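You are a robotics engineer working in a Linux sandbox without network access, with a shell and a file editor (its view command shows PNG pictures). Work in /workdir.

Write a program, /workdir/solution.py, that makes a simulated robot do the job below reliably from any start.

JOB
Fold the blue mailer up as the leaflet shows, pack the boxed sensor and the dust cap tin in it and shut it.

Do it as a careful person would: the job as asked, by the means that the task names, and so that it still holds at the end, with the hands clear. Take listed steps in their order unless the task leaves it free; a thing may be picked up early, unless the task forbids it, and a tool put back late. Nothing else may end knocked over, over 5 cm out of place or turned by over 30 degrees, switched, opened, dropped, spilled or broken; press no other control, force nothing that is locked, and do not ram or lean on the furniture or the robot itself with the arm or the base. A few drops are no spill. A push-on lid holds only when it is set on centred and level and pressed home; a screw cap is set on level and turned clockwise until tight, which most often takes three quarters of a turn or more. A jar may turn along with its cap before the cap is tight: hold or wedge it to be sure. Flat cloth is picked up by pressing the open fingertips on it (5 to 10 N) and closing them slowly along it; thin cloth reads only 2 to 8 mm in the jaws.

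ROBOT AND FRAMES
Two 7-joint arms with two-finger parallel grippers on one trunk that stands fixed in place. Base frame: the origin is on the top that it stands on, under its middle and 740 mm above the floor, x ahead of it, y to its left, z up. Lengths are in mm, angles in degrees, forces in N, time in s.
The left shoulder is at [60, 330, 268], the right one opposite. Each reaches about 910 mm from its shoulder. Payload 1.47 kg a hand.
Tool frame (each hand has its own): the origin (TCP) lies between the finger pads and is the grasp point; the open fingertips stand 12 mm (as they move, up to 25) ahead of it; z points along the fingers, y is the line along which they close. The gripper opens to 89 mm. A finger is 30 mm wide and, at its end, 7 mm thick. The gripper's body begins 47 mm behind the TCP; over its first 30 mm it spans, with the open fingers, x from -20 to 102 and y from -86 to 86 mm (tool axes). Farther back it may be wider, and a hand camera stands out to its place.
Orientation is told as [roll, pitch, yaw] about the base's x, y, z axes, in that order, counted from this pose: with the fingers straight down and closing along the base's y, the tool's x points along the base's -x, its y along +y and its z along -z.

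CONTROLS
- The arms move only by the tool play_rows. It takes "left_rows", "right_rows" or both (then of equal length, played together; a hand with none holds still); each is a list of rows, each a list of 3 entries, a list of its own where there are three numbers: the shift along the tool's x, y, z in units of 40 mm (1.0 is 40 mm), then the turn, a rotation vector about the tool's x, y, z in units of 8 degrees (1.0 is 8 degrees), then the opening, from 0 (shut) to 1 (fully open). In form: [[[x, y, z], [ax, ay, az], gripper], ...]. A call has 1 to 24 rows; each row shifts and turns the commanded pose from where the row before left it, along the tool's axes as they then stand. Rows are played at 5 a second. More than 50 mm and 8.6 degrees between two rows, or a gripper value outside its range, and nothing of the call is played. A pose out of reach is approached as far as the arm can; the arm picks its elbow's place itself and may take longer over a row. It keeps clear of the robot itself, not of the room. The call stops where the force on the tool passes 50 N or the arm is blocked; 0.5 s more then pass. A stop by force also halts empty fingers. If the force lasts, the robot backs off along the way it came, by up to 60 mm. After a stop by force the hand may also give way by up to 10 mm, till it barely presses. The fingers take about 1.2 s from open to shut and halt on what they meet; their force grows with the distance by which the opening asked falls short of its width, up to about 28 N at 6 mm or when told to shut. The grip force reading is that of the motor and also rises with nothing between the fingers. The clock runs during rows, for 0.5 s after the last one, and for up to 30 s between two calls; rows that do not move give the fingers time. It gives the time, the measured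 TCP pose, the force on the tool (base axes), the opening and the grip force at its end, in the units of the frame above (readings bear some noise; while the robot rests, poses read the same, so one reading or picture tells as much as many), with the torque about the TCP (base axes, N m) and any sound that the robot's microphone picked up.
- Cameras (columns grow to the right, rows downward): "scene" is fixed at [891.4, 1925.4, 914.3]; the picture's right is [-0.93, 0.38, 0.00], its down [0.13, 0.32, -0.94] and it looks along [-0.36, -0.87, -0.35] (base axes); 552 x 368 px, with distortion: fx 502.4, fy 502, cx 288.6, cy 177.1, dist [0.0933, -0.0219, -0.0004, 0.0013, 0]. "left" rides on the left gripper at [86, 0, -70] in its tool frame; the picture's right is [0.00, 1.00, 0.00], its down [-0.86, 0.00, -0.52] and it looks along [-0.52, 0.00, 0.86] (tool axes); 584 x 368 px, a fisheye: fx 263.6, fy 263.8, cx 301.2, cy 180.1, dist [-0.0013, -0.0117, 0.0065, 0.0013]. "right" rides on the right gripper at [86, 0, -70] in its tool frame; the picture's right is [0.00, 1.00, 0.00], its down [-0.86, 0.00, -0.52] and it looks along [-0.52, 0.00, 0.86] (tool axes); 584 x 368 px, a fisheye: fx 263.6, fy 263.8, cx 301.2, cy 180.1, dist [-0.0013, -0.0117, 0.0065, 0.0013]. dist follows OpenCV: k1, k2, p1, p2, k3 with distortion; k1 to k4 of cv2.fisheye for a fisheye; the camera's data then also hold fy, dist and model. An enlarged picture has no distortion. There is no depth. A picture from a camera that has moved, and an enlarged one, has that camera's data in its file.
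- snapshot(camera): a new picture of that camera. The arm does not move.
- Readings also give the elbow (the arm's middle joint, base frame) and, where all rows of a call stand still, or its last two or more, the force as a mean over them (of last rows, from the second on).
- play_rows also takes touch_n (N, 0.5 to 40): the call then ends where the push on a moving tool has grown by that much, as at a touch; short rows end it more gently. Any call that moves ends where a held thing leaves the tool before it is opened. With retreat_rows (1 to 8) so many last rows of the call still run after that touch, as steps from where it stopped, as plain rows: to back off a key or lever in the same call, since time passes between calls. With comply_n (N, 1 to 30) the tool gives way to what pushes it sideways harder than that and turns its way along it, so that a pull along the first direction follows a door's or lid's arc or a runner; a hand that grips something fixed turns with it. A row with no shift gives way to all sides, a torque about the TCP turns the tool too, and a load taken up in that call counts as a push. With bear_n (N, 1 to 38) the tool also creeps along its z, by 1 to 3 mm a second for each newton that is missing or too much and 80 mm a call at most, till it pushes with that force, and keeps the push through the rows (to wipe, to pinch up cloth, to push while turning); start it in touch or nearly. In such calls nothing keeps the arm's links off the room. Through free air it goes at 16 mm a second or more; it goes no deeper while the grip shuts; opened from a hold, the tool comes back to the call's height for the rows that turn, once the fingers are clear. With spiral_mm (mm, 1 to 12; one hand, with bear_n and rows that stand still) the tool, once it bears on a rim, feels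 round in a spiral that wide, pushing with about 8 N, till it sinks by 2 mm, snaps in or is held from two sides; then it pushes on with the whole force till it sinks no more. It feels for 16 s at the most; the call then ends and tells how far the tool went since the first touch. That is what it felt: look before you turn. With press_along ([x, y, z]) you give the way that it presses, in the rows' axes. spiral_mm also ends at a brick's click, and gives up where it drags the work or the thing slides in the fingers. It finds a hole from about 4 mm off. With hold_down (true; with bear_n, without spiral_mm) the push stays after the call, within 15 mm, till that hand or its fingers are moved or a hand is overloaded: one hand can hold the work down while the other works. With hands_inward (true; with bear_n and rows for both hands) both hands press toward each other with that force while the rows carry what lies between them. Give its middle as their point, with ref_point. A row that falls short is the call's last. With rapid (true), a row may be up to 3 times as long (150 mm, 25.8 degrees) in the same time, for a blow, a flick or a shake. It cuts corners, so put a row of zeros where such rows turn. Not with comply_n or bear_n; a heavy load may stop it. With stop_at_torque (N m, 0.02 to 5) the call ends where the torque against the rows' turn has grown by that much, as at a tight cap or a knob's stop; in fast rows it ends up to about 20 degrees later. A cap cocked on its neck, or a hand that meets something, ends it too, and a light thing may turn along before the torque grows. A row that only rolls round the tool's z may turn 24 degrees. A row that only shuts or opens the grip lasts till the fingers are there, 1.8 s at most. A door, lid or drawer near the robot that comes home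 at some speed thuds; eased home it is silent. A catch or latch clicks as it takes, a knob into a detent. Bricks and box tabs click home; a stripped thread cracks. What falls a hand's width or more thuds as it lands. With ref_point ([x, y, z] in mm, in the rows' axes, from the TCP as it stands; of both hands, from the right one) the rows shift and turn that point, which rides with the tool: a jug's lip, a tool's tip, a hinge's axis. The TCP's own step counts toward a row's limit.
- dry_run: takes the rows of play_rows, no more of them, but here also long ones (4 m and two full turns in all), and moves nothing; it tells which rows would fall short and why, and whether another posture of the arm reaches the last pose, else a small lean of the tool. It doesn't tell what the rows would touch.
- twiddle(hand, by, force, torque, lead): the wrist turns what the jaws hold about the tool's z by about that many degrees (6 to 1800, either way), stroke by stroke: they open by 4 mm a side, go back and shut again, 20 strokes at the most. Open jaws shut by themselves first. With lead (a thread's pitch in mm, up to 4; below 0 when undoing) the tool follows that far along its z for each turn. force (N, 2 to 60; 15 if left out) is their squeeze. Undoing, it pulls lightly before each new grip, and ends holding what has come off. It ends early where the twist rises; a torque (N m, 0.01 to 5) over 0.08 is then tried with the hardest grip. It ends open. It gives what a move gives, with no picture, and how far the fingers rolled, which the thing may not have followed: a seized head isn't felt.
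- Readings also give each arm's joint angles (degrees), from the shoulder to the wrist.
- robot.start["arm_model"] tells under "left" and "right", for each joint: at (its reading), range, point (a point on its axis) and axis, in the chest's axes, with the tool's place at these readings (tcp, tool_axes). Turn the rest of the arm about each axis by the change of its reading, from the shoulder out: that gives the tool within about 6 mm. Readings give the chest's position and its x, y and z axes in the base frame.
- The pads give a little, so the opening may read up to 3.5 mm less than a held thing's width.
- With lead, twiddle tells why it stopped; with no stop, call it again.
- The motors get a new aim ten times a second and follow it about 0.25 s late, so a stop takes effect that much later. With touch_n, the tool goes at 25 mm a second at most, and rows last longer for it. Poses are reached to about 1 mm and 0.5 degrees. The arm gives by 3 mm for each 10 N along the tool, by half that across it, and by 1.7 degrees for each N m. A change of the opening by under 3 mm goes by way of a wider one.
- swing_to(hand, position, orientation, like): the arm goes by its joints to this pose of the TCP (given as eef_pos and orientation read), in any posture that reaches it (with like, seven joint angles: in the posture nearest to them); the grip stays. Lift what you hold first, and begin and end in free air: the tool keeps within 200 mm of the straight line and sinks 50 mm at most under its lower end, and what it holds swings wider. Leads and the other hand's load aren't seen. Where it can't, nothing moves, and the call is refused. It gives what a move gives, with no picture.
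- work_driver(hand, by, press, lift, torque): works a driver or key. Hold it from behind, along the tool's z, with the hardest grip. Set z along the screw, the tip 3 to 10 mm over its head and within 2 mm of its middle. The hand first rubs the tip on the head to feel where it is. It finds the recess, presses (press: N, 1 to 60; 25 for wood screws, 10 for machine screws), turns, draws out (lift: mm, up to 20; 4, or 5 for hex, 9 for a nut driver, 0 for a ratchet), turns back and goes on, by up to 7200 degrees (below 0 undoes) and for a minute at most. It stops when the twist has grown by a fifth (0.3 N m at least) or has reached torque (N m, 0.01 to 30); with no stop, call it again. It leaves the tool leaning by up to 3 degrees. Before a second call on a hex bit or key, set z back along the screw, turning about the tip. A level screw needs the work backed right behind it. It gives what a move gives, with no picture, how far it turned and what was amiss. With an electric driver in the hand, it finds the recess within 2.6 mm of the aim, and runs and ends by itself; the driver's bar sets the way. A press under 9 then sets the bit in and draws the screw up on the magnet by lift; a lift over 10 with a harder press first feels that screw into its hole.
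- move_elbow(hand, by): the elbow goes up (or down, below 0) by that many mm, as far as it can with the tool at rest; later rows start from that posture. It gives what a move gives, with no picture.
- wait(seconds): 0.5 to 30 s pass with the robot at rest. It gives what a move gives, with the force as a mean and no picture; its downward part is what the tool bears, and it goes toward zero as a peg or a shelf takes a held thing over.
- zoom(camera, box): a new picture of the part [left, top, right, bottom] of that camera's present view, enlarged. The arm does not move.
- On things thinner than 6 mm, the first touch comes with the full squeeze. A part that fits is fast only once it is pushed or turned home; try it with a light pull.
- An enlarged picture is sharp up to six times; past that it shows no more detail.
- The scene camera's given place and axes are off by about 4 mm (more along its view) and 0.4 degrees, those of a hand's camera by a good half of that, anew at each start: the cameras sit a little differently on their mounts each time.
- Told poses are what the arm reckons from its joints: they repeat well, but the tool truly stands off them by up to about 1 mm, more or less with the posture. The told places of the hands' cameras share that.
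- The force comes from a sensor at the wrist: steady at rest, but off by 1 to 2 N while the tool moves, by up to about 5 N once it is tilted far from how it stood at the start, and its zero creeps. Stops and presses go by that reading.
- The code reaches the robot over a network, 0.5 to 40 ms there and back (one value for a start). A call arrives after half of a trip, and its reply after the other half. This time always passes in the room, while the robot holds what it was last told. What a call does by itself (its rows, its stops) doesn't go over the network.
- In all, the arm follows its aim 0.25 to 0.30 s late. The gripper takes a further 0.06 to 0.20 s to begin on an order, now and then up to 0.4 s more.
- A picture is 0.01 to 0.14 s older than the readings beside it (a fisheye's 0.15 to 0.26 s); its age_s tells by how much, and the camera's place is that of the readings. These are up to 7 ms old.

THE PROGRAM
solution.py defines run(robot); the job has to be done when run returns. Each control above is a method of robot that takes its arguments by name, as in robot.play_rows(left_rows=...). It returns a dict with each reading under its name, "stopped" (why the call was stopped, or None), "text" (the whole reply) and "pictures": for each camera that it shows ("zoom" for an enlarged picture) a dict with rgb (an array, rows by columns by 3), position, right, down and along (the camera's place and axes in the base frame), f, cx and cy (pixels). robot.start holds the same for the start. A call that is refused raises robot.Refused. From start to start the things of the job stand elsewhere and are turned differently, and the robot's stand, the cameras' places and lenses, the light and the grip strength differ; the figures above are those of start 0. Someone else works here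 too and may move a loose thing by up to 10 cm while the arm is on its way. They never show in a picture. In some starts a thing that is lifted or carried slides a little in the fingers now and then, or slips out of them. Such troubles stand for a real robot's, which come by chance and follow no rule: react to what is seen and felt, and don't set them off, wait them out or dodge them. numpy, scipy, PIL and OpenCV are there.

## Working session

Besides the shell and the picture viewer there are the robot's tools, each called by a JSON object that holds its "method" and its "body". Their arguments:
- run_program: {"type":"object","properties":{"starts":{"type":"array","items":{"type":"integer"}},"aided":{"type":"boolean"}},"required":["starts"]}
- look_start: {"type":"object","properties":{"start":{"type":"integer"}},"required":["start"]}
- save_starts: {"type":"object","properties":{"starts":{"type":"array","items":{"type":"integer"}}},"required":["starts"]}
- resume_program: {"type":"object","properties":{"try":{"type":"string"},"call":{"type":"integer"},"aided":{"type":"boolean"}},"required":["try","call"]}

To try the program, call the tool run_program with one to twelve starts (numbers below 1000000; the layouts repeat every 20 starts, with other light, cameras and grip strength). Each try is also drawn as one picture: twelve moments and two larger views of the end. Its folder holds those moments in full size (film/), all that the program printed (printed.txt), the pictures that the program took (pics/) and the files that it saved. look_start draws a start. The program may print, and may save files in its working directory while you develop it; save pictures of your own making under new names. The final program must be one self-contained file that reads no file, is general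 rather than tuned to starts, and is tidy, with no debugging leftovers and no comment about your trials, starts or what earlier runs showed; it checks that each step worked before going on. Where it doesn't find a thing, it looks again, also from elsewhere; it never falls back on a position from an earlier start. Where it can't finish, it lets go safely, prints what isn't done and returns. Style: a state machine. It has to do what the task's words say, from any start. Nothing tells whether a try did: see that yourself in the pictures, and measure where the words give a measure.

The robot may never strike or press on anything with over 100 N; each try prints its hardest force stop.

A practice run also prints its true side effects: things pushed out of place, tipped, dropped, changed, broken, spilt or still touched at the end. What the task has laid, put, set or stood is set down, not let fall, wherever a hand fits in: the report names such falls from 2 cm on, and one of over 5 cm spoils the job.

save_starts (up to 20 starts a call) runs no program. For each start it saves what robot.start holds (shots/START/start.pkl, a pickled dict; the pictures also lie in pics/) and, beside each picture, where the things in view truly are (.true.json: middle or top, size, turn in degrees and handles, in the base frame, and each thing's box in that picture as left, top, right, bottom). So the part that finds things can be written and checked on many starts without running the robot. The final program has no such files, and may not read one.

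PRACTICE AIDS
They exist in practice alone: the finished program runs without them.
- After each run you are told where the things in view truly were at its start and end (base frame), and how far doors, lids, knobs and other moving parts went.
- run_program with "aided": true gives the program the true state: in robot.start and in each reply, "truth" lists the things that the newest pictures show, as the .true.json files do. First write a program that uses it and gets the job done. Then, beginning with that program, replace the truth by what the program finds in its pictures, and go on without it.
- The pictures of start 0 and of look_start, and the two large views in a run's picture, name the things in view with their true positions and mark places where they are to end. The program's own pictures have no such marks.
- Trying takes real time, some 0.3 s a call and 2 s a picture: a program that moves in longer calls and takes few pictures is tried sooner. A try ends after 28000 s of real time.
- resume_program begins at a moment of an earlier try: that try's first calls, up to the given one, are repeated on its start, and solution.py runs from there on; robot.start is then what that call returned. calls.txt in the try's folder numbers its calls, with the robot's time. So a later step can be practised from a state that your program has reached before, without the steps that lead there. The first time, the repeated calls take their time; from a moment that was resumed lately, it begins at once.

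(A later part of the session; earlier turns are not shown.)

```bash
cd /workdir; sed -n 561,1091p src/e_job.py
```

```text
    def has_item(self, hand, item):
        return abs(hand.measured.gap - item.width) < 6

    def set_down(self, hand, item, above, down, free):
        """False if the item was lost on the way."""
        if not self.has_item(hand, item):
            return False
        hand.move([above, shifted(down, UP * 12)], step=25)
        hand.move([down], step=5, touch_n=8)
        held = self.has_item(hand, item)
        hand.move([at_height(free, hand.pose.tip[2])], rest=2)
        hand.move([at_height(free, 110)])
        return held


class Job(Workbench):
    """The steps of the job. Each one checks its own result and raises Trouble if it is not right."""

    def survey(self):
        self.look_ahead()
        for table in self.overlooks():
            place, score = table.seek_blank()
            if score > 0.4:
                break
        else:
            raise Trouble("the blank is nowhere to be seen")
        self.table, self.mailer, views = table, Mailer(place), list(table.views)
        for hand in (self.right, self.left):
            self.stand_back(hand.other)
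            for azimuths in ((-70, -40, -100), (70, 40, 100)):
                for pose in islice(self.viewpoints(hand, azimuths, 380), 1):
                    self.go(hand, [pose])
                    views += self.snap([hand])
        fit = fit_mailer(views, self.mailer.shape, np.r_[10, 10, 5, self.mailer.slack], self.hands)
        if fit.agreement < 0.8:
            raise Trouble("the views of the blank disagree")
        self.mailer.shape = fit.shape
        self.views = views
        self.bare = table.bare()
        for item in (SENSOR, TIN):
            self.seek_item(item)
            self.bare |= np.linalg.norm(table.cells - self.items[item.name][:2], axis=-1) < item.width + 5

    def bare_spot(self, item, wish, most_y):
        """The bare place on the table, within the right hand's reach, that lies nearest to the wish."""
        cells = self.table.cells
        inland = cv2.distanceTransform(self.bare.astype(np.uint8), cv2.DIST_L2, 3) * TableMap.CELL > 32
        aside = cells[..., 1] < most_y
        reached = np.linalg.norm(cells - self.right.arm.foot[:2], axis=-1) > 190
        apart = np.linalg.norm(cells - self.items[partner(item).name][:2], axis=-1) > 78
        roomy = backdrop_room(self.backdrop, np.dstack([cells, np.zeros(apart.shape)])) > 110
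        spots = cells[inland & aside & reached & apart & roomy]
        if not len(spots):
            raise Trouble(f"there is no room to set the {item.name} aside")
        return spots[np.argmin(np.linalg.norm(spots - wish, axis=1))]

    def goals_at(self, item, spot):
        x, y, _ = self.items[item.name]
        ways = [[(max(x, 240), y), spot], [(LANE, y), (LANE, max(spot[1], -150)), spot]]
        return [Goal(nodding(out, lean, camera), way, 32, 0)
                for way, lean, out, camera in product(ways, (8, 22), ((1, 0, 0), (0, 1, 0)), (1, -1))]

    def shift_item(self, item, spot):
        hand, path = self.pick(item, self.goals_at(item, spot))
        hand.move(path[:-2], step=30)
        if self.set_down(hand, item, *path[-3:]):
            self.items[item.name] = self.carried(item, path[0], path[-1])
        if not self.refine_item(item, self.snap([hand])[0]):
            self.seek_item(item)
        if np.linalg.norm(self.items[item.name][:2] - spot) > 15:
            raise Trouble(f"the {item.name} did not get to its place")

    def clear_table(self):
        """Sets the sensor and the tin aside, so that the blank has room."""
        def from_partners_spot(item):
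            return np.linalg.norm(self.items[item.name][:2] - PARKING[partner(item).name])

        for item in sorted((SENSOR, TIN), key=from_partners_spot):
            spot = self.bare_spot(item, PARKING[item.name], ASIDE)
            if np.linalg.norm(self.items[item.name][:2] - spot) < 15:
                continue
            if self.plan_transfer(item, self.goals_at(item, spot))[0] < 0:
                self.shift_item(item, self.bare_spot(item, HANDOVER, np.inf))
            self.shift_item(item, spot)

    def plan_front_lift(self, place):
        """Which hand lifts the front wall and where, and how the other one holds the floor down."""
        best, edge = (-99,), to_base(place, FRONT * 150)
        hands = sorted(self.hands, key=lambda hand: np.linalg.norm(hand.arm.foot - edge))
        for lifter, x, camera in product(hands, (30, -30), (-1, 1)):
            path = placed(place, front_lift_path(x, camera))
            plan = lifter.plan_from(path, self.clear_height)
            if plan.score < FAIR_SCORE:
                continue
            home = to_local(place, lifter.other.arm.foot)
            azimuths = sorted((25, 60, 90, 120, 155), key=lambda azimuth: -rot_z(azimuth)[:, 0] @ home)
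            for azimuth, holder_camera in product(azimuths[:3], (-1, 1)):
                hold = floor_press_path(x, azimuth, holder_camera)
                score = min(plan.score, hands_gap(path, placed(place, hold)) + 20,
                            lifter.other.plan(placed(place, hold), plan.postures[::4]).score)
                best = max(best, (score, lifter, x, camera, hold), key=first)
                if score > GOOD_SCORE:
                    return best
        return best

    def station_score(self, task, station):
        if task is FRONT_WALL_TASK:
            return min(self.mailer_room(station.place[None], task.folds)[0], self.plan_front_lift(station.place)[0])
        return super().station_score(task, station)

    def lies_well(self):
        """Whether the blank can be carried on from here once its front wall is up."""
        place = self.mailer.place
        if self.backdrop:
            return place[0] > 2 * POST_FRONT and self.mailer_room(place[None], FRONT_WALL_TASK.folds)[0] > 5
        return np.hypot(*(place - FRONT_WALL_TASK.usual.place)[:2]) < 190

    def slide_blank(self):
        if not self.slide_toward(self.station(FRONT_WALL_TASK).place):
            raise Trouble("the blank is out of reach")

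    def raise_front(self):
        """One hand holds the floor down; the other lifts the front wall by its edge and creases it."""
        self.locate()
        if self.mailer["front"] >= 32:
            return
        if self.retry:
            self.slide_blank()
        for drags in range(14):
            score, *choice = self.plan_front_lift(self.mailer.place) if self.lies_well() else (-99,)
            if score > max(4, GOOD_SCORE - 3 * drags):
                break
            self.slide_blank()
        else:
            raise Trouble("the front wall stays out of reach")
        lifter, x, camera, (above, press) = choice
        holder, (scoop, back) = lifter.other, front_scoop(x, camera)
        self.go(holder, self.mailer.path([above, press]))
        self.expect_unmoved()
        holder.move(self.mailer.path([above, shifted(press, UP * 4)]), rest=2)
        holder.bear(HOLD_FORCE, rot_z(self.mailer.place[2]) @ FRONT * 7)
        lifter.travel(self.mailer.path(front_lift_path(x, camera)), self.clear_height)
        self.look(4)
        for force in (16, 20, 24):
            if self.mailer["front"] > 7:
                break
            self.lift_front_edge(lifter, x, camera, force)
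            lifter.move(self.mailer.path([shifted(scoop[0], UP * 40)]))
            self.mailer.expect("front", 10, 10)
            self.look(4)
        if self.mailer["front"] <= 7:
            raise Trouble("the front wall's edge does not come up")
        lifter.move(self.mailer.path(scoop[:2]), rest=1)
        lifter.move(self.mailer.path(scoop[2:]), step=12, rest=2)
        lifter.move(self.mailer.path(back))
        holder.move([shifted(holder.pose, UP * 15), shifted(backed_off(holder.pose, 120), UP * 50)])
        self.mailer.expect("front", 48, 15)
        self.locate()
        if self.mailer["front"] < 32:
            raise Trouble("the front wall did not take its crease")

    def lift_front_edge(self, hand, x, camera, force):
        """Presses a pad against the cut edge and lifts the wall by friction."""
        ahead = rot_z(self.mailer.place[2]) @ FRONT
        above, beside, edge = self.mailer.path([at_front_edge(x, camera, reach, z)
                                                for reach, z in ((67, 8), (67, 0), (WALL, 0))])
        hand.move([above], rest=2)
        idle = hand.read("force")
        for sink in (0.5, 1.5, 2.5, 3.5):
            hand.move([shifted(beside, -UP * sink)], step=5, rest=2)
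            if (hand.read("force") - idle)[2] > 1.5:
                break
        depth, felt = 0, 0
        for _ in range(8):
            depth += min(3, 0.4 * (force - felt))
            hand.move([shifted(edge, -ahead * depth - UP * sink)], step=5, rest=2)
            felt = (hand.read("force") - idle) @ ahead
            if abs(felt - force) < 0.15 * force + 0.7 or depth > 22:
                break
        give = (hand.measured.tip - hand.pose.tip) @ ahead
        hand.move(self.mailer.path([at_front_edge(x, camera, WALL * cos(a) - depth + give * (1 - cos(a)),
                                                  (WALL - 0.4 * give) * sin(a) + min(2, a / 4) - 0.3)
                                    for a in range(5, 36, 5)]), step=8, rest=2)
        hand.move([shifted(hand.pose, ahead * 30)], step=10)

    def set_front(self):
        """Bends the front wall far past upright and keeps it there, so that it stays up."""
        self.bring_to(SET_TASK)
        grip = self.hold.grip
        self.move_hold([pinching(grip, a) for a in range(97, 147, 7)])
        self.session.wait(11)
        self.move_hold([pinching(grip, a) for a in range(139, 89, -7)])
        self.front_rest = 85
        self.mailer.expect_all({"front ear+": (-7, 5), "front ear-": (-7, 5)})
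        if self.hold.hand.measured.gap < 1.2:
            raise Trouble("the front wall slipped out of the fingers")

    def measure_back(self, angles, tipped=()):
        """Finds the back wall's angle. It lies near one of those given, with the floor flat or tipped."""
        pairs = [((0, 0), angle) for angle in angles] + [((angle, 8), angle) for angle in tipped]
        self.decide([{"floor": floor, "back": (angle, 10), "lid": (2, 5), "back ear+": (-5, 6), "back ear-": (-5, 6)}
                     for floor, angle in pairs], moved=6)
        return self.mailer["back"]

    def raise_back(self):
        """A finger levers the back wall up by the lid, and then creases it from behind."""
        if self.retry:
            for hand in self.hands:
                self.stand_back(hand)
            self.measure_back((3, 35, 60, 85), tipped=(14, 28))
        lever = self.bring_to(BACK_WALL_TASK)
        holder, low = lever.other, self.mailer["back"] < 52
        behind, push, back = back_wall_push()
        rise = [under_lid(a) for a in range(40, 131, 10)]
        if low:
            self.start_back(lever, holder, rise[:6] + behind)
        else:
            self.let_go()
            self.go(lever, self.mailer.path(behind))
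        hold = max(map(self.mailer.path, flap_hold_paths()), key=lambda path: min(10, holder.plan(path).score))
        holder.travel(hold, self.clear_height)
        holder.move(hold, rest=2)
        holder.bear(HOLD_FORCE)
        if low:
            if self.measure_back((3, 35)) < 20:
                raise Trouble("the back wall did not come up")
            lever.move(self.mailer.path(rise), step=15, rest=10)
            lever.move(self.mailer.path(rise[:0:-1]))
            if self.measure_back((35, 68)) < 52:
                raise Trouble("the lid slid off the finger")
        if lever.move(self.mailer.path(behind), touch_n=10):
            raise Trouble("the finger does not get behind the back wall")
        lever.move(self.mailer.path(push), step=15)
        lever.press_down(18, rows=10)
        self.session.wait(25 if self.retry else 12)
        lever.move(self.mailer.path(back), step=30)
        lever.move(self.mailer.path([behind[1], shifted(behind[0], (-120, 60, 80))]))
        holder.move([shifted(holder.pose, UP * 20), at_height(holder.pose, 130)])
        self.measure_back((30, 60, 86))
        self.locate()
        if self.mailer["back"] < 76:
            raise Trouble("the back wall does not stay up")

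    def start_back(self, lever, holder, later):
        """The holder tips the blank so that a finger gets under the lid, which is lifted part of the way."""
        grip, angle = self.hold.grip, max(0, self.mailer["back"] - 15)
        entry = [under_lid(angle, 100), under_lid(angle)]
        lift = [under_lid(a) for a in range(10, 71, 10) if a > angle]
        self.go(lever, self.mailer.path(entry + lift[:3] + later))
        tipping = [heeled(grip, 80, 17 * t, 11 * t, vec(60, 271, 0)) for t in (0, 0.3, 0.6, 1)[:1 if angle else 4]]
        self.move_hold(tipping, rest=2)
        if holder.measured.gap < 1.2:
            raise Trouble("the front wall slipped out of the fingers")
        lever.move(self.mailer.path(entry[1:]), rest=1)
        self.move_hold(tipping[::-1])
        holder.grip(24, rest=0)
        self.hold = None
        self.mailer.expect("front", 84, 6)
        holder.move(max(map(self.mailer.path, floor_hold_paths(grip)),
                        key=lambda path: min(5, holder.follow([holder.pose] + path, holder.posture, None).score)), rest=2)
        holder.bear(LIGHT_HOLD_FORCE)
        lever.move(self.mailer.path(lift), step=9, rest=2)
        lever.move(self.mailer.path([under_lid(a) for a in (55, 40, 28)]))
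        self.mailer.expect("back", 35, 10)
        holder.move([shifted(holder.pose, UP * 20)])

    def fold_ears(self, side):
        hand, sign = self.bring_to(SIDE_TASKS[side]), suffix(side)
        paths = {"back ear" + sign: ear_path(side, 1), "front ear" + sign: ear_path(side, -1)}
        todo = [ear for ear in paths if self.mailer[ear] < 70]
        whole = [pose for ear in todo for part in paths[ear] for pose in part]
        self.go(hand, self.mailer.path(whole + sum(side_wall_paths(side), [])))
        for ear in todo:
            fold, back = map(self.mailer.path, paths[ear])
            hand.move(fold[:2])
            hand.move(fold[2:], step=15)
            self.session.wait(4)
            hand.move(back, step=25)
            self.mailer.expect(ear, 90, 15)
        self.locate(3)
        if min(self.mailer[ear] for ear in paths) < 60:
            raise Trouble("an ear still stands out")

    def nudge_back(self, hand, way, push):
        """Sets the back wall upright; while it leans, its ear stands too high for the side wall."""
        hand.move(self.mailer.path(way))
        hand.move(self.mailer.path(push), step=12, rest=5)
        hand.move(self.mailer.path(way[::-1]), step=25)
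        self.mailer.expect("back", 86, 4)

    def raise_side(self, hand, side, other_flat):
        """The holder tips the blank so that a finger gets under the side flap, which is then raised."""
        entry, rise, roll, tuck = map(self.mailer.path, side_wall_paths(side))
        self.approach(hand, entry + rise + roll + tuck)
        if other_flat:
            self.nudge_back(hand, *back_wall_nudge(side))
        hand.move(entry[:2])
        grip, (roll_by, pivot) = self.hold.grip, (7, 216) if other_flat else (6, 90)
        self.move_hold([heeled(grip, 90, -side * roll_by, 0, vec(-side * pivot, 0, 0))])
        hand.move(entry[2:])
        self.move_hold([pinching(grip)])
        hand.move(rise, step=20)
        hand.move(roll, step=10, rest=3)
        return tuck

    def regain_side(self, hand, side, other_flat):
        """Takes up a side wall that has sprung back."""
        way, push = back_wall_nudge(side)
        regain, tuck = regain_path(side, np.clip(self.mailer["outer" + suffix(side)], 38, 55))
        self.go(hand, self.mailer.path((way[2:] + push if other_flat else []) + regain + tuck))
        if other_flat:
            self.nudge_back(hand, way[2:], push)
        hand.move(self.mailer.path(regain[:1]), rest=2)
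        hand.move(self.mailer.path(regain[1:]), step=12)
        return self.mailer.path(tuck)

    def lock_side(self, side):
        """Raises a side wall, rolls its inner half over the ears and presses its tabs into the floor."""
        hand, sign = self.bring_to(SIDE_TASKS[side]), suffix(side)
        flat, sprung, locked = ({crease + sign: (angle, slack) for crease, angle in zip(SIDE_CREASES, angles)}
                                for angles, slack in (((3, 0, 0), 3), ((50, 45, 58), 12), ((90, 91, 88), 3)))
        take_up = self.raise_side if self.mailer["outer" + sign] < 25 else self.regain_side
        tuck = take_up(hand, side, self.mailer["outer" + suffix(-side)] < 45)
        self.mailer.expect_all(sprung)
        if hand.move(tuck, step=5, touch_n=14):
            raise Trouble("the side wall's inner half does not go down")
        clicked = self.seat_tabs(hand, side)
        self.mailer.expect_all(locked)
        if not clicked:
            self.decide([flat, sprung, locked])
        if self.mailer["outer" + sign] < 82:
            raise Trouble("the side wall's tabs do not hold")
        self.mailer.expect_all({"front ear" + sign: (90, 0), "back ear" + sign: (90, 0)})
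        self.front_rest = 89

    def seat_tabs(self, hand, side):
        """Squeezes the two halves of the wall together and presses on its top. True if both tabs click."""
        clicks = self.session.clicks
        for lean in (8, 12, 16):
            for pose in self.mailer.path(squeeze_path(side, lean)):
                hand.move([pose], step=3, turn=1.5, rest=2)
            if hand.measured.gap < 13:
                hand.press_down(15, rows=8)
                break
        hand.grip(36, rest=1)
        hand.move([at_height(hand.pose, 80)])
        top = self.mailer.path([astride(side, 79, 80, 0)])[0]
        hand.move([top], rest=2)
        for force in (18, 28):
            hand.move([at_height(top, 68)])
            hand.press_down(force, rows=8)
            hand.move([at_height(top, 90)])
            hand.take_readings()
            if self.session.clicks - clicks >= 2:
                break
        hand.move([at_height(top, 130)])
        return self.session.clicks - clicks >= 2

    def pack(self, item, spot, rot):
        """Sets the item down on the mailer's floor. Gives the hand that did it."""
        self.leave_at(PACK_TASK)
        self.locate()
        way = to_base(self.mailer.place, [(np.sign(self.in_mailer(item)[0]) * 170, -35, 0), (*spot, 0)])[:, :2]
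        lane = [(LANE, self.items[item.name][1]), (LANE, way[0, 1])]
        hand, path = self.pick(item, [Goal(rot_z(self.mailer.place[2]) @ rot, [*detour, *way], lift, CARD)
                                      for lift, detour in product((76, 200), ([], lane))])
        hand.move(path[:-3], step=30)
        before = self.mailer.place
        self.look(4)
        above, down, free = self.mailer.path([Pose(to_local(before, p.tip), rot_z(-before[2]) @ p.rot, p.gap)
                                              for p in path[-3:]])
        if self.set_down(hand, item, above, down, free):
            self.items[item.name] = self.carried(item, path[0], down)
        return hand

    def look_inside(self, hand, item):
        """Measures the item from above the open mailer; raises Trouble if it is not in there."""
        x = self.in_mailer(item)[0] if self.is_inside(item) else 0
        self.approach(hand, self.mailer.path([Pose(vec(x, 0, 150), nodding(FRONT, 8), 78)]))
        self.look(4)
        view = self.views[self.hands.index(hand)]
        if not self.refine_item(item, view):
            self.seek_item(item)
            self.refine_item(item, view)
        if not self.is_inside(item):
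            raise Trouble(f"the {item.name} is not in the mailer")

    def pack_sensor(self):
        """The sensor is set down where the fingers fit beside it, and then pushed toward the -x wall."""
        rot = nodding(FRONT, 8)
        hand = self.free_hand() if self.is_inside(SENSOR) else self.pack(SENSOR, (-17, 0), rot)
        for _ in range(3):
            self.look_inside(hand, SENSOR)
            x = self.in_mailer(SENSOR)[0]
            if x < SENSOR_SPOT[0] + 4:
                return
            start, end = x + 43, SENSOR_SPOT[0] + 39
            path = self.mailer.path([Pose(vec(x, 0, z), rot, 0) for x, z in
                                     ((start, 100), (start, 11), (end, 11), (end + 8, 11), (end + 8, 100))])
            hand.move(path[:1], rest=2)
            hand.move(path[1:2])
            hand.move(path[2:3], step=8)
            hand.move(path[3:])
            self.items[SENSOR.name] = np.r_[to_base(self.mailer.place, (*SENSOR_SPOT, 0))[:2], self.items[SENSOR.name][2]]
        raise Trouble("the boxed sensor does not slide to its place")

    def pack_tin(self):
        if not self.is_inside(TIN):
            self.look_inside(self.pack(TIN, TIN_SPOT, nodding((1, -1, 0), 8)), TIN)

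    def fold_wing(self, side):
        wing = "wing" + suffix(side)
        if self.mailer[wing] >= 85:
            return
        hand = self.bring_to(LID_TASKS[side])
        fold, back = map(self.mailer.path, wing_path(side))
        self.approach(hand, fold + back)
        hand.move(fold[:2])
        hand.move(fold[2:-1], step=12)
        hand.move(fold[-1:], rest=3)
        self.session.wait(5)
        hand.move(back, step=20)
        self.mailer.expect_all({wing: (93, 10), "back": (90, 3)})

    def fold_tuck(self):
        if self.mailer["tuck"] >= 35:
            return
        hand = self.bring_to(LID_TASKS[-1])
        fold, back = map(self.mailer.path, tuck_path(-1))
        self.go(hand, fold + back + self.mailer.path(sum(wing_path(-1), [])))
        hand.move(fold[:2])
        hand.move(fold[2:3], rest=2)
        if hand.measured.gap < 1.2:
            raise Trouble("the tuck flap is not between the fingers")
        hand.move(fold[3:], rest=4)
        hand.move(back)
        self.mailer.expect_all({"tuck": (55, 10), "lid": (0, 5)})

    def check_flaps(self):
        """Gives the state that folds a flap again if that one would not go into the box."""
        if self.hold:
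            self.stand_back(self.hold.hand.other)
        self.inspect(hand=self.leave_at(SHUT_TASK))
        for crease, least, state in (("wing+", 85, "fold the right wing"), ("tuck", 35, "fold the tuck flap"),
                                     ("wing-", 85, "fold the left wing")):
            if self.mailer[crease] < least:
                return state
        return None

    def measure_lid(self):
        """Looks from both sides, and takes the position of the lid that explains the views best."""
        for hand in self.hands:
            self.stand_back(hand)
        self.decide([{"lid": (lid, 10), "tuck": (tuck, 10 if lid < 60 else 0)}
                     for lid, tuck in ((90, 90), (72, 100), (45, 65), (20, 65), (0, 55))], moved=20)
        self.inspect()

    def shut(self):
        """One hand backs the box; the other guides the tuck flap in and presses the lid home."""
        hand = getattr(self, self.station(SHUT_TASK).holder)
        stop, lid = hand.other, self.mailer["lid"]
        catch, swing, home = shut_paths(max(0, lid))
        if lid >= 62:
            catch, swing, home = [shifted(home[1], UP * 30)], home[1:2], home[2:]
        self.go(stop, self.mailer.path(backstop_path()))
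        self.expect_unmoved()
        stop.move(self.mailer.path(backstop_path()[:2]))
        stop.move(self.mailer.path(backstop_path()[2:]), step=10)
        backed = self.mailer.shape[:3] = self.mailer.place + rot_z(self.mailer.place[2]) @ FRONT * 2
        hand.travel(self.mailer.path([at_height(catch[0], self.clear_height)] + catch + swing + home), self.clear_height)
        self.expect_unmoved(8)
        self.mailer.shape[:3] = backed
        hand.move(self.mailer.path(catch[:1]))
        hand.move(self.mailer.path(catch), step=10, rest=2)
        if not hand.move(self.mailer.path(swing), step=15, turn=7.5, rest=2, touch_n=20):
            hand.move(self.mailer.path(home), step=10, touch_n=20)
            self.session.wait(15)
        hand.move([shifted(hand.pose, UP * 10)], step=3)
        hand.move([shifted(hand.pose, UP * 120)])
        stop.move(self.mailer.path(backstop_path()[1::-1]))
        self.measure_lid()
        if self.mailer["lid"] < 86:
            raise Trouble("the lid does not stay shut")
        for hand in self.hands:
            self.stand_back(hand)


# Each state: the step that does it, that step's arguments, and the state that follows unless the
# step names another. A state whose step is in trouble is entered again.
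STATES = {
    "find the things": (Job.survey, (), "make room"),
    "make room": (Job.clear_table, (), "raise the front wall"),
    "raise the front wall": (Job.raise_front, (), "set the front wall"),
    "set the front wall": (Job.set_front, (), "raise the back wall"),
    "raise the back wall": (Job.raise_back, (), "fold the left ears"),
    "fold the left ears": (Job.fold_ears, (-1,), "lock the left wall"),
    "lock the left wall": (Job.lock_side, (-1,), "fold the right ears"),
    "fold the right ears": (Job.fold_ears, (1,), "lock the right wall"),
    "lock the right wall": (Job.lock_side, (1,), "pack the sensor"),
    "pack the sensor": (Job.pack_sensor, (), "pack the tin"),
    "pack the tin": (Job.pack_tin, (), "fold the right wing"),
    "fold the right wing": (Job.fold_wing, (1,), "fold the tuck flap"),
    "fold the tuck flap": (Job.fold_tuck, (), "fold the left wing"),
    "fold the left wing": (Job.fold_wing, (-1,), "check the flaps"),
    "check the flaps": (Job.check_flaps, (), "shut the lid"),
    "shut the lid": (Job.shut, (), None),
}
TRIES = 4


def work(job, state):
    entries = Counter()
    while state:
        entries[state] += 1
        if entries[state] > TRIES:
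            job.withdraw()
            print("Not done: " + ", ".join(list(STATES)[list(STATES).index(state):]) + ".")
            return
        step, arguments, following = STATES[state]
        job.retry = entries[state] - 1
        try:
            state = step(job, *arguments) or following
        except (Trouble, job.session.robot.Refused) as trouble:
            print(f"Could not {state}: {trouble}.")
            job.withdraw()
    print("The mailer is folded, packed and shut.")


def run(robot):
    work(Job(robot), "find the things")
```

```bash
cd /workdir; cat src/z_dev.py; cat dev/fake2.py; grep -n 'item\|^==\|Could' runs/073_start39/log.txt | head -40 | cut -c1-220
```

```text
# ======== dev hooks
import builtins,pickle,time,traceback,os,copy
np.set_printoptions(precision=1,suppress=True,linewidth=250)
_log=open('log.txt','w'); _T0=time.time(); D={'calls':0,'truth':{},'fresh':[],'looks':0,'job':None}
LAYOUTS=[(199,81,126),(243,254,331),(223,203,41),(244,224,113),(285,76,58),(261,89,79),(211,130,90),(326,239,129),(257,184,118),(229,176,104),(44,-161,193),(221,192,100),(272,335,100),(205,85,107),(147,163,59),(201,207,108),(284,242,88),(172,144,102),(216,234,89),(97,-155,256)]
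def print(*a): builtins.print(*a,file=_log,flush=True)
TN={'floor':'FLOOR','front':'front wall','back':'back wall','lid':'lid','tuck':'tuck flap'}
for _s,_n in(('-','left'),('+','right')):
    TN.update({'front ear'+_s:_n+' front ear','back ear'+_s:_n+' back ear','outer'+_s:_n+' outer wall','top'+_s:_n+' wall top','inner'+_s:_n+' inner wall','wing'+_s:_n+' lid wing'})
def _short(c): return 'FL' if c=='floor' else ''.join(w[0] for w in c.split())+(c[-1] if c[-1] in'+-' else '')
_call=Session.call
def call(s,control,**kw):
    try: r=_call(s,control,**kw); D['calls']+=1
    except s.robot.Refused as e:
        print('    refused',control,str(e)[:100],kw.get('hand'),np.round(kw.get('position',[0])),np.round(kw.get('like',[0]))); raise
    if 'truth' in r and control=='snapshot':
        tr=r['truth']; tr=tr.get('things',tr) if isinstance(tr,dict) else tr
        for t in tr: n=t['name'].replace('blue mailer ',''); D['truth'][n]=t; D['fresh'].append(n)
    where=lambda:'/'.join(f.name for f in traceback.extract_stack()[:-2] if f.name not in('call','play','move','run','work','<module>','step','f','_run_code','_run_module_as_main'))[-60:]
    if r.get('stopped') and not('touch_n' in kw): print('    STOP',r['t'],r['stopped'][:70],where())
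    if 'out of reach' in r.get('text',''): print('    REACH',r['t'],where(),[l[:200] for l in r['text'].split('\n') if 'reach' in l],[np.round(r[h+'_joint angles']) for h in('left','right') if h+'_rows' in kw],[np.round(r[h+'_eef_pos']) for h in('left','right') if h+'_rows' in kw])
    m=re.search(r'heard:(.*)',r.get('text',''))
    if m: print('    heard',r['t'],m.group(1)[:60])
    if WATCH and control=='play_rows' and any(w in where() for w in WATCH):
        Rz=rot_z(D['job'].mailer.place[2]); print(f"    t{r['t']} n{len(kw.get('left_rows') or kw.get('right_rows'))}",*[f"{h[0]} F{(np.array(r[h+'_force'])@Rz).round()} p{to_local(D['job'].mailer.place,r[h+'_eef_pos'])} g{r[h+'_finger_gap']} q{np.round(r[h+'_joint angles']) if h in JOINTS else ''}" for h in('left','right')])
    if VERBOSE==2 and control!='snapshot': print(f"    {control} t{r['t']} L{np.round(r['left_force'])} z{r['left_eef_pos'][2]} R{np.round(r['right_force'])} z{r['right_eef_pos'][2]}",where()[-28:],[l[:150] for l in r['text'].split('\n') if 'bear' in l or 'push' in l or 'press' in l])
    elif control=='play_rows':
        h='left' if 'left_rows' in kw else 'right'; F=np.array(r[h+'_force'])
        if VERBOSE or (np.linalg.norm(F)>32 and 'bear_n' not in kw): print(f"    {h[0]} t{r['t']} F{F.round()} gap{r[h+'_finger_gap']}",where())
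    return r
Session.call=call
_snap=Workbench.snap
def snap(s,hands=None): D['fresh']=[]; return _snap(s,hands)
Workbench.snap=snap
def tplace(n): t=D['truth'][n]; return vec(*t['centre'][:2],t['yaw'])
_fit=fit_mailer
def fit_mailer(views,shape,spread,hands=()):
    f=_fit(views,shape,spread,hands); D['looks']+=1; j=D['job']; T=D['truth']; fr=D['fresh']
    e=''
    if 'blue mailer' in fr or 'inside' in fr:
        if 'blue mailer' in fr:
            p=tplace('blue mailer'); e=f"err{np.r_[to_local(p,(*f.shape[:2],0))[:2],wrap(f.shape[2]-p[2])]}"+(f" tilt{T['blue mailer']['tilt']}" if T['blue mailer'].get('tilt') else '')
    seen=D.setdefault('seen',{}); cur={c:(a,T[TN[c]]['now'] if TN[c] in fr else seen.get(c,(0,0))[1]) for c,a in zip(CREASES,f.shape[3:])}
    ch={c:v for c,v in cur.items() if abs(v[0]-seen.get(c,(0,0))[0])>4 or abs(v[1]-seen.get(c,(0,0))[1])>2}; seen.update(ch)
    ang=' '.join(f"{_short(c)}{a:.0f}/{t:.0f}" if TN[c] in fr else f"{_short(c)}{a:.0f}" for c,(a,t) in ch.items())
    print(f"  L{D['looks']} t{j.session.reading['t']:.0f} {f.shape[:3].round()} {e} ag{f.agreement:.2f} o{f.overlap:.0f} d{f.doubt[:2].max():.1f} {ang}")
    pickle.dump(([(v.hand.side,v.picture,v.tool,v.hand.mount_error) for v in views],shape,spread,f.shape,{n:T[n] for n in fr}),open(f"look{D['looks']}.pkl",'wb'))
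    return f
_fi=fit_item
def fit_item(view,item,guess,foot=0.0):
    p,sh=_fi(view,item,guess,foot); t=D['truth'].get(item.name) if item.name in D['fresh'] else None
    print(f"  item {item.name} {p.round()} share{sh:.2f}",f"err{(p-tplace(item.name))[:2]} z{t['centre'][2]} tilt{t['tilt']}" if t else '',f"in box {to_local(D['job'].mailer.place,(*p[:2],0))[:2]}" if foot else ''); return p,sh
def peek(tag):
    j=D['job']; D['fresh']=[]; j.session.call('snapshot',camera='scene'); T=D['truth']; fr=D['fresh']
    b=f"{tplace('blue mailer').round()}" if 'blue mailer' in fr else ''
    last=D.setdefault('last',{}); now={c:T[TN[c]]['now'] for c in CREASES if TN[c] in fr}; ch={c:a for c,a in now.items() if abs(a-last.get(c,0))>1.5}; last.update(ch)
    if 'blue mailer' in fr and T['blue mailer'].get('tilt'): b+=f" tilt{T['blue mailer']['tilt']}"
    if b==last.get('b'): b=''
    else: last['b']=b
    print(f"   <{tag}> t{j.session.reading['t']:.0f} {b}",' '.join(f"{_short(c)}{a:.0f}" for c,a in ch.items()))
def _peeked(fn):
    def f(h,*a,**k):
        c=traceback.extract_stack()[-2]
        how=INJECT.get(D.get('layout'))
        if how and not D.get('inj') and fn.__name__=='move' and how[0] in c.line:
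            D['inj']=1; fn(h,list(a[0])[:how[1]],*a[1:],**k); print('    INJECTED',how); raise Trouble('injected')
        if c.name in PEEK and fn.__name__=='move' and any(w in c.line for w in SPLIT):
            path=list(a[0]); k.pop('touch_n',0) if 'NOTOUCH' in SPLIT else 0
            for i,p in enumerate(path):
                kk=dict(k)
                if i<len(path)-1: kk.pop('rest',0)
                r=fn(h,[p],*a[1:],**kk); peek(f"{c.line[10:24]}#{i} F{(h.read('force')@rot_z(D['job'].mailer.place[2])).round()} O{(h.other.read('force')@rot_z(D['job'].mailer.place[2])).round()} g{h.measured.gap:.0f}")
                if r: break
            return r
        r=fn(h,*a,**k)
        if c.name in PEEK: peek(f"{c.line[5:34]} F{(h.read('force')@rot_z(D['job'].mailer.place[2])).round()} O{(h.other.read('force')@rot_z(D['job'].mailer.place[2])).round()} g{h.measured.gap:.0f} z{h.measured.tip[2]:.0f}")
        return r
    return f
Hand.move=_peeked(Hand.move); Hand.press_down=_peeked(Hand.press_down); Hand.bear=_peeked(Hand.bear)
def _tr(cls,name,fmt):
    fn=getattr(cls,name)
    def f(j,*a,**k):
        res=fn(j,*a,**k); print('   ',name,fmt(j,a,res)); return res
    setattr(cls,name,f)
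_tr(Workbench,'seek_station',lambda j,a,r:(a[0].name,r.place.round().tolist(),r.holder,tuple(r.grip)))
_tr(Workbench,'carry',lambda j,a,r:(j.hold.hand.side,tuple(j.hold.grip),r))
_sh=Workbench.shove
def shove(j,places,edge,inward):
    if j.session.reading['t']>600: raise SystemExit
    r=_sh(j,places,edge,inward)
    if r: print('    shove',edge[:2],len(places),'meant',places[-1]-places[0],'got',j.mailer.place-places[0])
    return r
Workbench.shove=shove
_tr(Workbench,'look_ahead',lambda j,a,r:j.backdrop)
_travel=Hand.travel
def travel(h,path,height):
    if VERBOSE: 
        p=h.plan([opened(at_height(path[0],max(height,path[0].tip[2])),h.gap)]+list(path),h.other.posture); print('    travel',h.side,h.pose.tip,h.posture[0].round(),'->',path[0].tip,round(p.score),None if p.postures is None else p.postures[0].round())
    _travel(h,path,height)
    if VERBOSE: print('    arrived',h.posture[0].round())
Hand.travel=travel
def _wrap_state(name,fn):
    def step(job,*a):
        print(f"== {name} call{D['calls']} t{job.session.reading['t']} real{time.time()-_T0:.0f}")
        if not FAKE:
            s=job.session; keep=s.robot; s.robot=None; v=job.views; job.views=[]; rd=s.reading; s.reading={k:x for k,x in rd.items() if k not in('pictures','truth')}
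            save_state(job,name); s.robot=keep; job.views=v; s.reading=rd
        if name in STOP_AT: raise SystemExit
        if name=='make room': D.setdefault('layout',int(np.argmin(np.linalg.norm(np.array(LAYOUTS)-job.mailer.place,axis=1))))
        if name=='fold the left ears' and D.get('layout') in FAKEBD:
            job.left.backdrop=job.right.backdrop={10:Backdrop(vec(459,-83,-11),675),19:Backdrop(vec(567,-88,12),725)}[FAKEBD[D['layout']]]
        if job.session.reading['t']>TMAX.get(name,1500): raise SystemExit
        return fn(job,*a)
    return step
class _P(pickle.Pickler):
    def persistent_id(s,o): return o.__name__ if isinstance(o,type) and globals().get(o.__name__) is o and o.__module__==__name__ else None
class _U(pickle.Unpickler):
    def persistent_load(s,n): return globals()[n]
def save_state(job,name):
    with open(f"state{D['calls']}.pkl",'wb') as f: _P(f).dump((job,name))
for _n,(_f,_a,_x) in list(STATES.items()): STATES[_n]=(_wrap_state(_n,_f),_a,_x)
def run(robot):
    if 'arm_model' in robot.start and not RESUME: job,state=Job(robot),'find the things'
    else:
        opts=[(_U(open(f'/workdir/runs/{r}/state{n}.pkl','rb')).load(),n) for r,n in RESUME]
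        (job,state),D['calls']=min(opts,key=lambda o:abs(o[0][0].session.reading['t']-robot.start['t'])); job.session.robot=robot; job.__dict__.setdefault('front_rest',89); job.retry=0; job.mailer.shape=job.mailer.shape if len(job.mailer.slack)==len(CREASES) else np.insert(job.mailer.shape,3,0); job.mailer.slack=job.mailer.slack if len(job.mailer.slack)==len(CREASES) else np.insert(job.mailer.slack,0,0); [h.__dict__.setdefault('backdrop',None) for h in job.hands]; job.__dict__.setdefault('stations',{}); [h.arm.__dict__.setdefault('shoulder',h.arm.foot+UP*268) for h in job.hands]
    D['job']=job
    try: work(job,state)
    except SystemExit: pass
    except Exception: print(traceback.format_exc())
    print('end t',job.session.reading['t'],'real',round(time.time()-_T0))
# kinematic stand-in for the final-style code, with perception stubs
import sys,builtins,os,pickle,json,glob,time,traceback
os.environ['OMP_NUM_THREADS']=os.environ['OPENBLAS_NUM_THREADS']='1'
import numpy as np
os.makedirs('/tmp/fk',exist_ok=True); os.chdir('/tmp/fk')
G={'__name__':'sol'}
for f in('a_geom','b_arm','c_vision','d_paths','e_job'): exec(compile(open(f'/workdir/src/{f}.py').read(),f,'exec'),G)
globals().update({k:v for k,v in G.items() if not k.startswith('__')})
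np.set_printoptions(precision=1,suppress=True,linewidth=200)
V=int(os.environ.get('V',0))
class Fake:
    class Refused(Exception): pass
    def __init__(s,n):
        s.start=pickle.load(open(f'/workdir/shots/{n}/start.pkl','rb')); s.t=0; s.tr={}
        for f in glob.glob(f'/workdir/shots/{n}/pics/*.true.json'):
            d=json.load(open(f))
            for t in (d['things'] if isinstance(d,dict) else d): s.tr[t['name']]=t
        s.arm={h:Kinematics(s.start,h) for h in('left','right')}
        s.q={h:np.array(s.start[h+'_joint angles'])[None] for h in s.arm}; s.g={h:88.8 for h in s.arm}
        s.p={h:(np.array(s.start[h+'_eef_pos']),Rotation.from_euler('xyz',s.start[h+'_orientation'],degrees=True).as_matrix()@TOOL_ZERO) for h in s.arm}; s.n=0; s.job=None; s.warns=0; s.sw=0
    def stack(s): return [f.name for f in traceback.extract_stack() if f.filename in('e_job','b_arm') and f.name not in('call','play','move','work','run')]
    def gap(s,h):
        g=s.g[h]; st=s.stack()
        if g==0 and ('pinch' in st or 'fold_tuck' in st or s.job and s.job.is_holding(getattr(s.job,h))): return 2.9
        if abs(g-40)<.01 or abs(g-38)<.01: return g+12 if ('pick' in st or 'pack' in st or 'clear_table' in st) else g
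        return g
    def reply(s,**k):
        s.n+=1; r={'t':round(s.t,1),'stopped':None,'text':'heard: click, click',**k}
        for h in s.arm: r.update({h+'_eef_pos':s.p[h][0].tolist(),h+'_orientation':Rotation.from_matrix(s.p[h][1]@TOOL_ZERO).as_euler('xyz',degrees=True).tolist(),h+'_force':s.force(h),h+'_torque':[0,0,0],h+'_finger_gap':s.gap(h),h+'_joint angles':s.q[h][0].tolist(),h+'_grasp_force':0})
        return r
    def force(s,h): return [0,0,max(0,(3-s.pose(h).tip[2])*4) if 'bear' in s.stack() else 0]
    def pose(s,h): p,R=s.p[h]; return Pose(p+R[:,2]*finger_length(s.g[h]),R,s.g[h])
    def play_rows(s,left_rows=None,right_rows=None,**kw):
        W={}
        for h,rows in(('left',left_rows),('right',right_rows)):
            for d,w,g in rows or []:
                assert len(rows)<=24 and np.linalg.norm(d)*40<=50.01 and np.linalg.norm(w)*8<=8.61 and 0<=g<=1,(d,w,g)
                p,R=s.p[h]; s.p[h]=p,R=p+R@np.array(d)*40,R@turn_matrix(np.array(w)*8); s.g[h]=round(g*88.8,4)
                s.q[h],ok=s.arm[h].solve(s.pose(h),s.q[h],12)
                v={'sh':np.linalg.norm(hand_balls(s.pose(h))[:4]-s.arm['left' if h=='right' else 'right'].foot-UP*268,axis=1).min()-197,'ik':0 if ok[0] else -1,'room':s.arm[h].room(s.q[h])[0]+3,'arms':gap_between(s.arm['left'].links(s.q['left'])[0,:-2],LINK_RADII[:-2],s.arm['right'].links(s.q['right'])[0],LINK_RADII)+5,'back':min((backdrop_room(s.job.backdrop,hand_balls(s.pose(h)))-HAND_RADII).min(),(backdrop_room(s.job.backdrop,s.arm[h].links(s.q[h])[0,:-2])-LINK_RADII[:-2]).min())-8,'hands':hands_gap([s.pose('left')],[s.pose('right')])+22}
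                for k in v:
                    if v[k]<min(0,W.get(k,0)): W[k]=round(float(v[k]))
        s.t+=0.5+0.2*len(left_rows or right_rows)
        if W: s.warns+=1; builtins.print('  WARN call',s.n,'t',round(s.t),'left' if left_rows else 'right',W,s.stack()[-4:])
        return s.reply()
    def swing_to(s,hand,position,orientation,like):
        if os.environ.get('NOSWING'): raise s.Refused()
        s.sw+=1
        qs=s.q[hand]+np.linspace(0,1,30)[:,None]*(np.array(like)-s.q[hand]); tcp,rot,_,_=s.arm[hand].forward(qs)
        m=min(min((backdrop_room(s.job.backdrop,hand_balls(Pose(p+R[:,2]*15,R,88)))-HAND_RADII).min() for p,R in zip(tcp,rot)),(backdrop_room(s.job.backdrop,s.arm[hand].links(qs)[:,:-2])-LINK_RADII[:-2]).min())
        if m<20: s.warns+=1; builtins.print('  WARN swing',hand,round(m),s.stack()[-5:-2])
        if V: builtins.print('  swing',hand,np.array(position),s.stack()[-5:-2])
        s.p[hand]=np.array(position),Rotation.from_euler('xyz',orientation,degrees=True).as_matrix()@TOOL_ZERO; s.t+=1+abs(np.array(like)-s.q[hand]).max()/40; s.q[hand]=np.array(like)[None]; return s.reply()
    def wait(s,seconds): s.t+=seconds; return s.reply()
    def snapshot(s,camera): return s.reply(pictures={camera:None})
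def stubs(r):
    class V_:
        def __init__(s,hand,p): s.hand=hand
    G['View']=V_
    tp=lambda n:vec(*r.tr[n]['centre'][:2],r.tr[n]['yaw'])
    TableMap.seek_blank=lambda s:(tp('blue mailer'),1)
    TableMap.seek_item=lambda s,item:(r.job.items.get(item.name,tp(item.name) if item.name in r.tr else None),1)
    TableMap.bare=lambda s:(s.cells[...,0]<356)&(s.cells[...,1]>-400)&(s.cells[...,0]>0)
    BD={10:(vec(459,-83,-11),675),19:(vec(567,-88,12),725)}.get(r.no)
    TableMap.seek_leaflet=lambda s:(BD[0],1) if BD else (None,0)
    TableMap.far_edge=lambda s,b:BD[1]
    if BD: TableMap.bare=lambda s:(s.cells[...,0]<650)&(s.cells[...,1]>-640)&(s.cells[...,0]>0)
    def fm(views,shape,spread,hands=()):
        return Fit(shape.copy(),np.zeros(len(shape)),1,shape[3+CREASES.index("lid")])
    def mb(s,angles,tipped=()): s.mailer.expect('back',angles[-1],5); return angles[-1]
    Job.measure_back=mb
    G['fit_mailer']=fm; G['fit_item']=lambda v,i,g,f=0:(g,1)
def _tr(name,fmt):
    fn=getattr(Workbench,name)
    def f(j,*a,**k):
        res=fn(j,*a,**k)
        if V: builtins.print('   ',name,fmt(j,a,res))
        return res
    setattr(Workbench,name,f)
_tr('slide_toward',lambda j,a,r:(j.mailer.place,round(j.session.robot.t)));_tr('shove',lambda j,a,r:(a[1],a[2],len(a[0])) if r else 'no'); _tr('carry',lambda j,a,r:(j.hold.hand.side,tuple(j.hold.grip),len(a[0]),j.mailer.place)); _tr('seek_station',lambda j,a,r:(a[0].name,r,round(j.station_score(a[0],r))))
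_tr('plan_transfer',lambda j,a,r:(round(r[0]),r[1].side,round(r[2]),np.round(r[3].way).tolist(),r[3].lift))
for n in map(int,sys.argv[1:]):
    r=Fake(n); r.no=n; stubs(r); job=r.job=Job(r); t0=time.process_time(); builtins.print('#### start',n)
    S=G['STATES']
    if not hasattr(Job,'_w'):
        Job._w=1
        def wr(name,fn):
            def f(job,*a):
                if name==os.environ.get('STOP'): raise Trouble('stop')
                t=time.process_time()
                try: res=fn(job,*a)
                except Trouble:
                    builtins.print('   at',[f'{f.name}:{f.lineno}' for f in traceback.extract_tb(sys.exc_info()[2])][1:]); raise
                if V: builtins.print('==',name,'t',round(job.session.robot.t),'cpu',round(time.process_time()-t,1),job.mailer.place)
                return res
            return f
        for k,(f,a,x) in list(S.items()): S[k]=(wr(k,f),a,x)
    G['TRIES']=int(os.environ.get('TRIES',2))
    try: work(job,'find the things')
    except Exception: traceback.print_exc()
    builtins.print('t',round(r.t),'calls',r.n,'swings',r.sw,'warns',r.warns,'cpu',round(time.process_time()-t0))
1:== find the things call0 t0.0 real0
4:== make room call33 t52.0 real103
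5:  item dust cap tin [277.  -5.   0.] share0.77 err[-2.2  0.4] z9.0 tilt0 
6:  item dust cap tin [ 288. -373.    0.] share0.77 err[-1.  -0.8] z9.0 tilt0 
7:  item boxed sensor [316. 148.  84.] share0.73 err[0.8 0.5] z10.0 tilt0 
8:  item boxed sensor [ 346. -317.    1.] share0.70 err[-1.5  0.2] z10.0 tilt0 
9:== raise the front wall call66 t103.8 real179
14:Could not raise the front wall: the left hand was stopped: stopped in row 17 (left hand): the force on the tool passed its limit at 50 N (the readings are from after the stop); the commanded pose is now the measured o
15:== raise the front wall call81 t144.7 real245
44:Could not raise the front wall: the right hand did not get to its work.
45:== raise the front wall call241 t360.6 real532
55:Could not raise the front wall: the left hand did not get to its work.
```

```bash
cd /workdir; ls runs/073_start39 | head -20; cat runs/073_start39/log.txt | cut -c1-200 | head -70
```

```text
calls.txt
film
film.png
log.txt
look1.pkl
look10.pkl
look11.pkl
look12.pkl
look13.pkl
look14.pkl
look15.pkl
look16.pkl
look17.pkl
look18.pkl
look19.pkl
look2.pkl
look20.pkl
look21.pkl
look22.pkl
look23.pkl
== find the things call0 t0.0 real0
    look_ahead Backdrop(leaflet=array([568., -92.,  12.]), wall=np.float64(716.0))
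  L1 t52 [  97. -155.  256.] err[-0.1 -0.3 -0.4] ag0.99 o172853 d0.2 
== make room call33 t52.0 real103
  item dust cap tin [277.  -5.   0.] share0.77 err[-2.2  0.4] z9.0 tilt0 
  item dust cap tin [ 288. -373.    0.] share0.77 err[-1.  -0.8] z9.0 tilt0 
  item boxed sensor [316. 148.  84.] share0.73 err[0.8 0.5] z10.0 tilt0 
  item boxed sensor [ 346. -317.    1.] share0.70 err[-1.5  0.2] z10.0 tilt0 
== raise the front wall call66 t103.8 real179
  L2 t105 [  98. -155.  256.] err[-0.1  0.6 -0.5] ag0.97 o31096 d0.5 
    seek_station ('front wall', [240.0, 100.0, 30.0], 'left', (0, 1))
  L3 t131 [  97. -156.  255.] err[ 1.2  0.5 -0.8] ag0.86 o41734 d0.5 
    STOP 142.2 stopped in row 17 (left hand): the force on the tool passed its limit  raise_front/slide_blank/slide_toward/shove/shove
Could not raise the front wall: the left hand was stopped: stopped in row 17 (left hand): the force on the tool passed its limit at 50 N (the readings are from after the stop); the commanded pose is n
== raise the front wall call81 t144.7 real245
  L4 t146 [  91. -150.  257.] err[ 38.4   7.1 -36.7] ag0.02 o13159 d5.7 
  L5 t146 [  70. -119.  294.] err[ 1.   0.2 -0.3] ag0.96 o41849 d0.4 
  L6 t160 [  69. -119.  294.] err[ 0.3 -0.5 -0.2] ag0.97 o107219 d0.3 
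    STOP 174.2 stopped in row 3 (right hand): the held thing left the tool; the comma raise_front/slide_blank/slide_toward/drag
    STOP 194.6 stopped in row 3 (right hand): the held thing left the tool; the comma raise_front/slide_blank/slide_toward/drag
  L7 t197 [115. -63. 296.] err[-0.1 -0.5 -0.4] ag0.97 o48826 d0.3 
  L8 t208 [115. -63. 295.] err[ 0.1 -0.  -0.7] ag0.91 o49333 d0.5 
  L9 t219 [ 80. -37. 338.] err[0.7 0.3 0.1] ag0.98 o37888 d0.3 
    shove [ 72. 236.] 10 meant [-34.3  37.3  42.2] got [-34.8  26.1  42.5]
  L10 t224 [ 79. -39. 338.] err[ 0.4 -2.   0. ] ag0.85 o28812 d0.4 
  L11 t238 [156.  48. 470.] err[ 37.   52.8 107.2] ag0.12 o20037 d1.1 
  L12 t238 [156.  48. 470.] err[ 37.   52.8 107.2] ag0.12 o20037 d1.1 
  L13 t238 [157.  47. 470.] err[ 37.3  52.2 107.5] ag0.14 o19979 d1.1 
  L14 t248 [122.  -8. 363.] err[-0.3 -1.  -0. ] ag0.98 o69761 d0.4 
    shove [190. -49.] 13 meant [ 40.7 120.8  58.1] got [42.  29.  24.9]
  L15 t256 [123.  -8. 363.] err[ 0.7 -0.7 -0.1] ag0.90 o110733 d0.5 
    STOP 290.1 stopped in row 3 (left hand): the held thing left the tool; the comman raise_front/slide_blank/slide_toward/drag
  L16 t293 [156.  43. 364.] err[ 0.4 -0.8  0.2] ag0.98 o57384 d0.3 
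  L17 t302 [157.  44. 364.] err[ 1.2 -0.4 -0.1] ag0.97 o62791 d0.4 
  L18 t312 [141.  96. 391.] err[-0.1 -0.7 -0.5] ag0.97 o32904 d0.4 
    shove [190. -49.] 7 meant [ 8.1 65.3 29. ] got [-15.1  53.1  27.3]
  L19 t318 [141.  96. 392.] err[-0.1 -0.8 -0.1] ag0.94 o109277 d0.4 
    STOP 334.7 stopped in row 3 (left hand): the held thing left the tool; the comman raise_front/slide_blank/slide_toward/drag
    STOP 343.5 stopped in row 3 (left hand): the held thing left the tool; the comman raise_front/slide_blank/slide_toward/drag
  L20 t346 [190.  99. 392.] err[-1.  -1.1 -0. ] ag0.97 o53984 d0.3 
    refused swing_to it found no way there; nothing moved right [147.  32. 139.] [  96.   -9.   -1.  148.  -53.   54. -144.]
    REACH 359.9 raise_front/go/travel/travel/take_posture ["right hand out of reach, approached as far as the arm can: row 13 (row 13: the arm would meet the robot's body; short by 15.0 mm and 5.0 deg
    REACH 360.6 raise_front/go/travel/travel ["right hand out of reach, approached as far as the arm can: row 1 (row 1: the arm would meet the robot's body; short by 13.0 mm and 5.0 degrees)"] [array(
Could not raise the front wall: the right hand did not get to its work.
== raise the front wall call241 t360.6 real532
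  L21 t362 [189. 101. 392.] err[-0.2  1.5 -0. ] ag0.94 o65366 d0.2 
  L22 t376 [191. 100. 392.] err[ 0.3 -0.6  0.1] ag0.92 o113591 d0.4 
    STOP 392.0 stopped in row 3 (left hand): the held thing left the tool; the comman raise_front/slide_blank/slide_toward/drag
    STOP 393.8 stopped in row 3 (left hand): the held thing left the tool; the comman raise_front/slide_blank/slide_toward/drag
  L23 t396 [212. 101. 393.] err[-0.9 -1.3 -0.2] ag0.98 o56608 d0.3 
  L24 t401 [212. 102. 393.] err[-0.1 -0.9 -0.1] ag0.93 o114358 d0.4 
  L25 t419 [232. 113. 395.] err[-1.  -0.5 -0.4] ag0.98 o56995 d0.3 
  L26 t435 [232. 115. 395.] err[-0.4  1.5 -0.4] ag0.97 o86725 d0.3 
    REACH 453.9 raise_front/travel/travel ['left hand out of reach, approached as far as the arm can: row 2 (row 2: the arm would meet the other arm; short by 40.0 mm and 0.0 degrees)'] [array([ 54., 
Could not raise the front wall: the left hand did not get to its work.
    REACH 456.8 withdraw ["right hand out of reach, approached as far as the arm can: row 4 (row 4: the arm would meet the robot's body; short by 28.0 mm and 0.0 degrees)"] [array([  22.,   63.,   86.
    REACH 458.8 withdraw ['right hand out of reach, approached as far as the arm can: row 1 (row 1: the arm would meet the other arm; short by 23.0 mm and 0.0 degrees)'] [array([  22.,   63.,   86.,  
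Not done: raise the front wall, set the front wall, raise the back wall, fold the left ears, lock the left wall, fold the right ears, lock the right wall, pack the sensor, pack the tin, fold the right
end t 458.8 real 669
```

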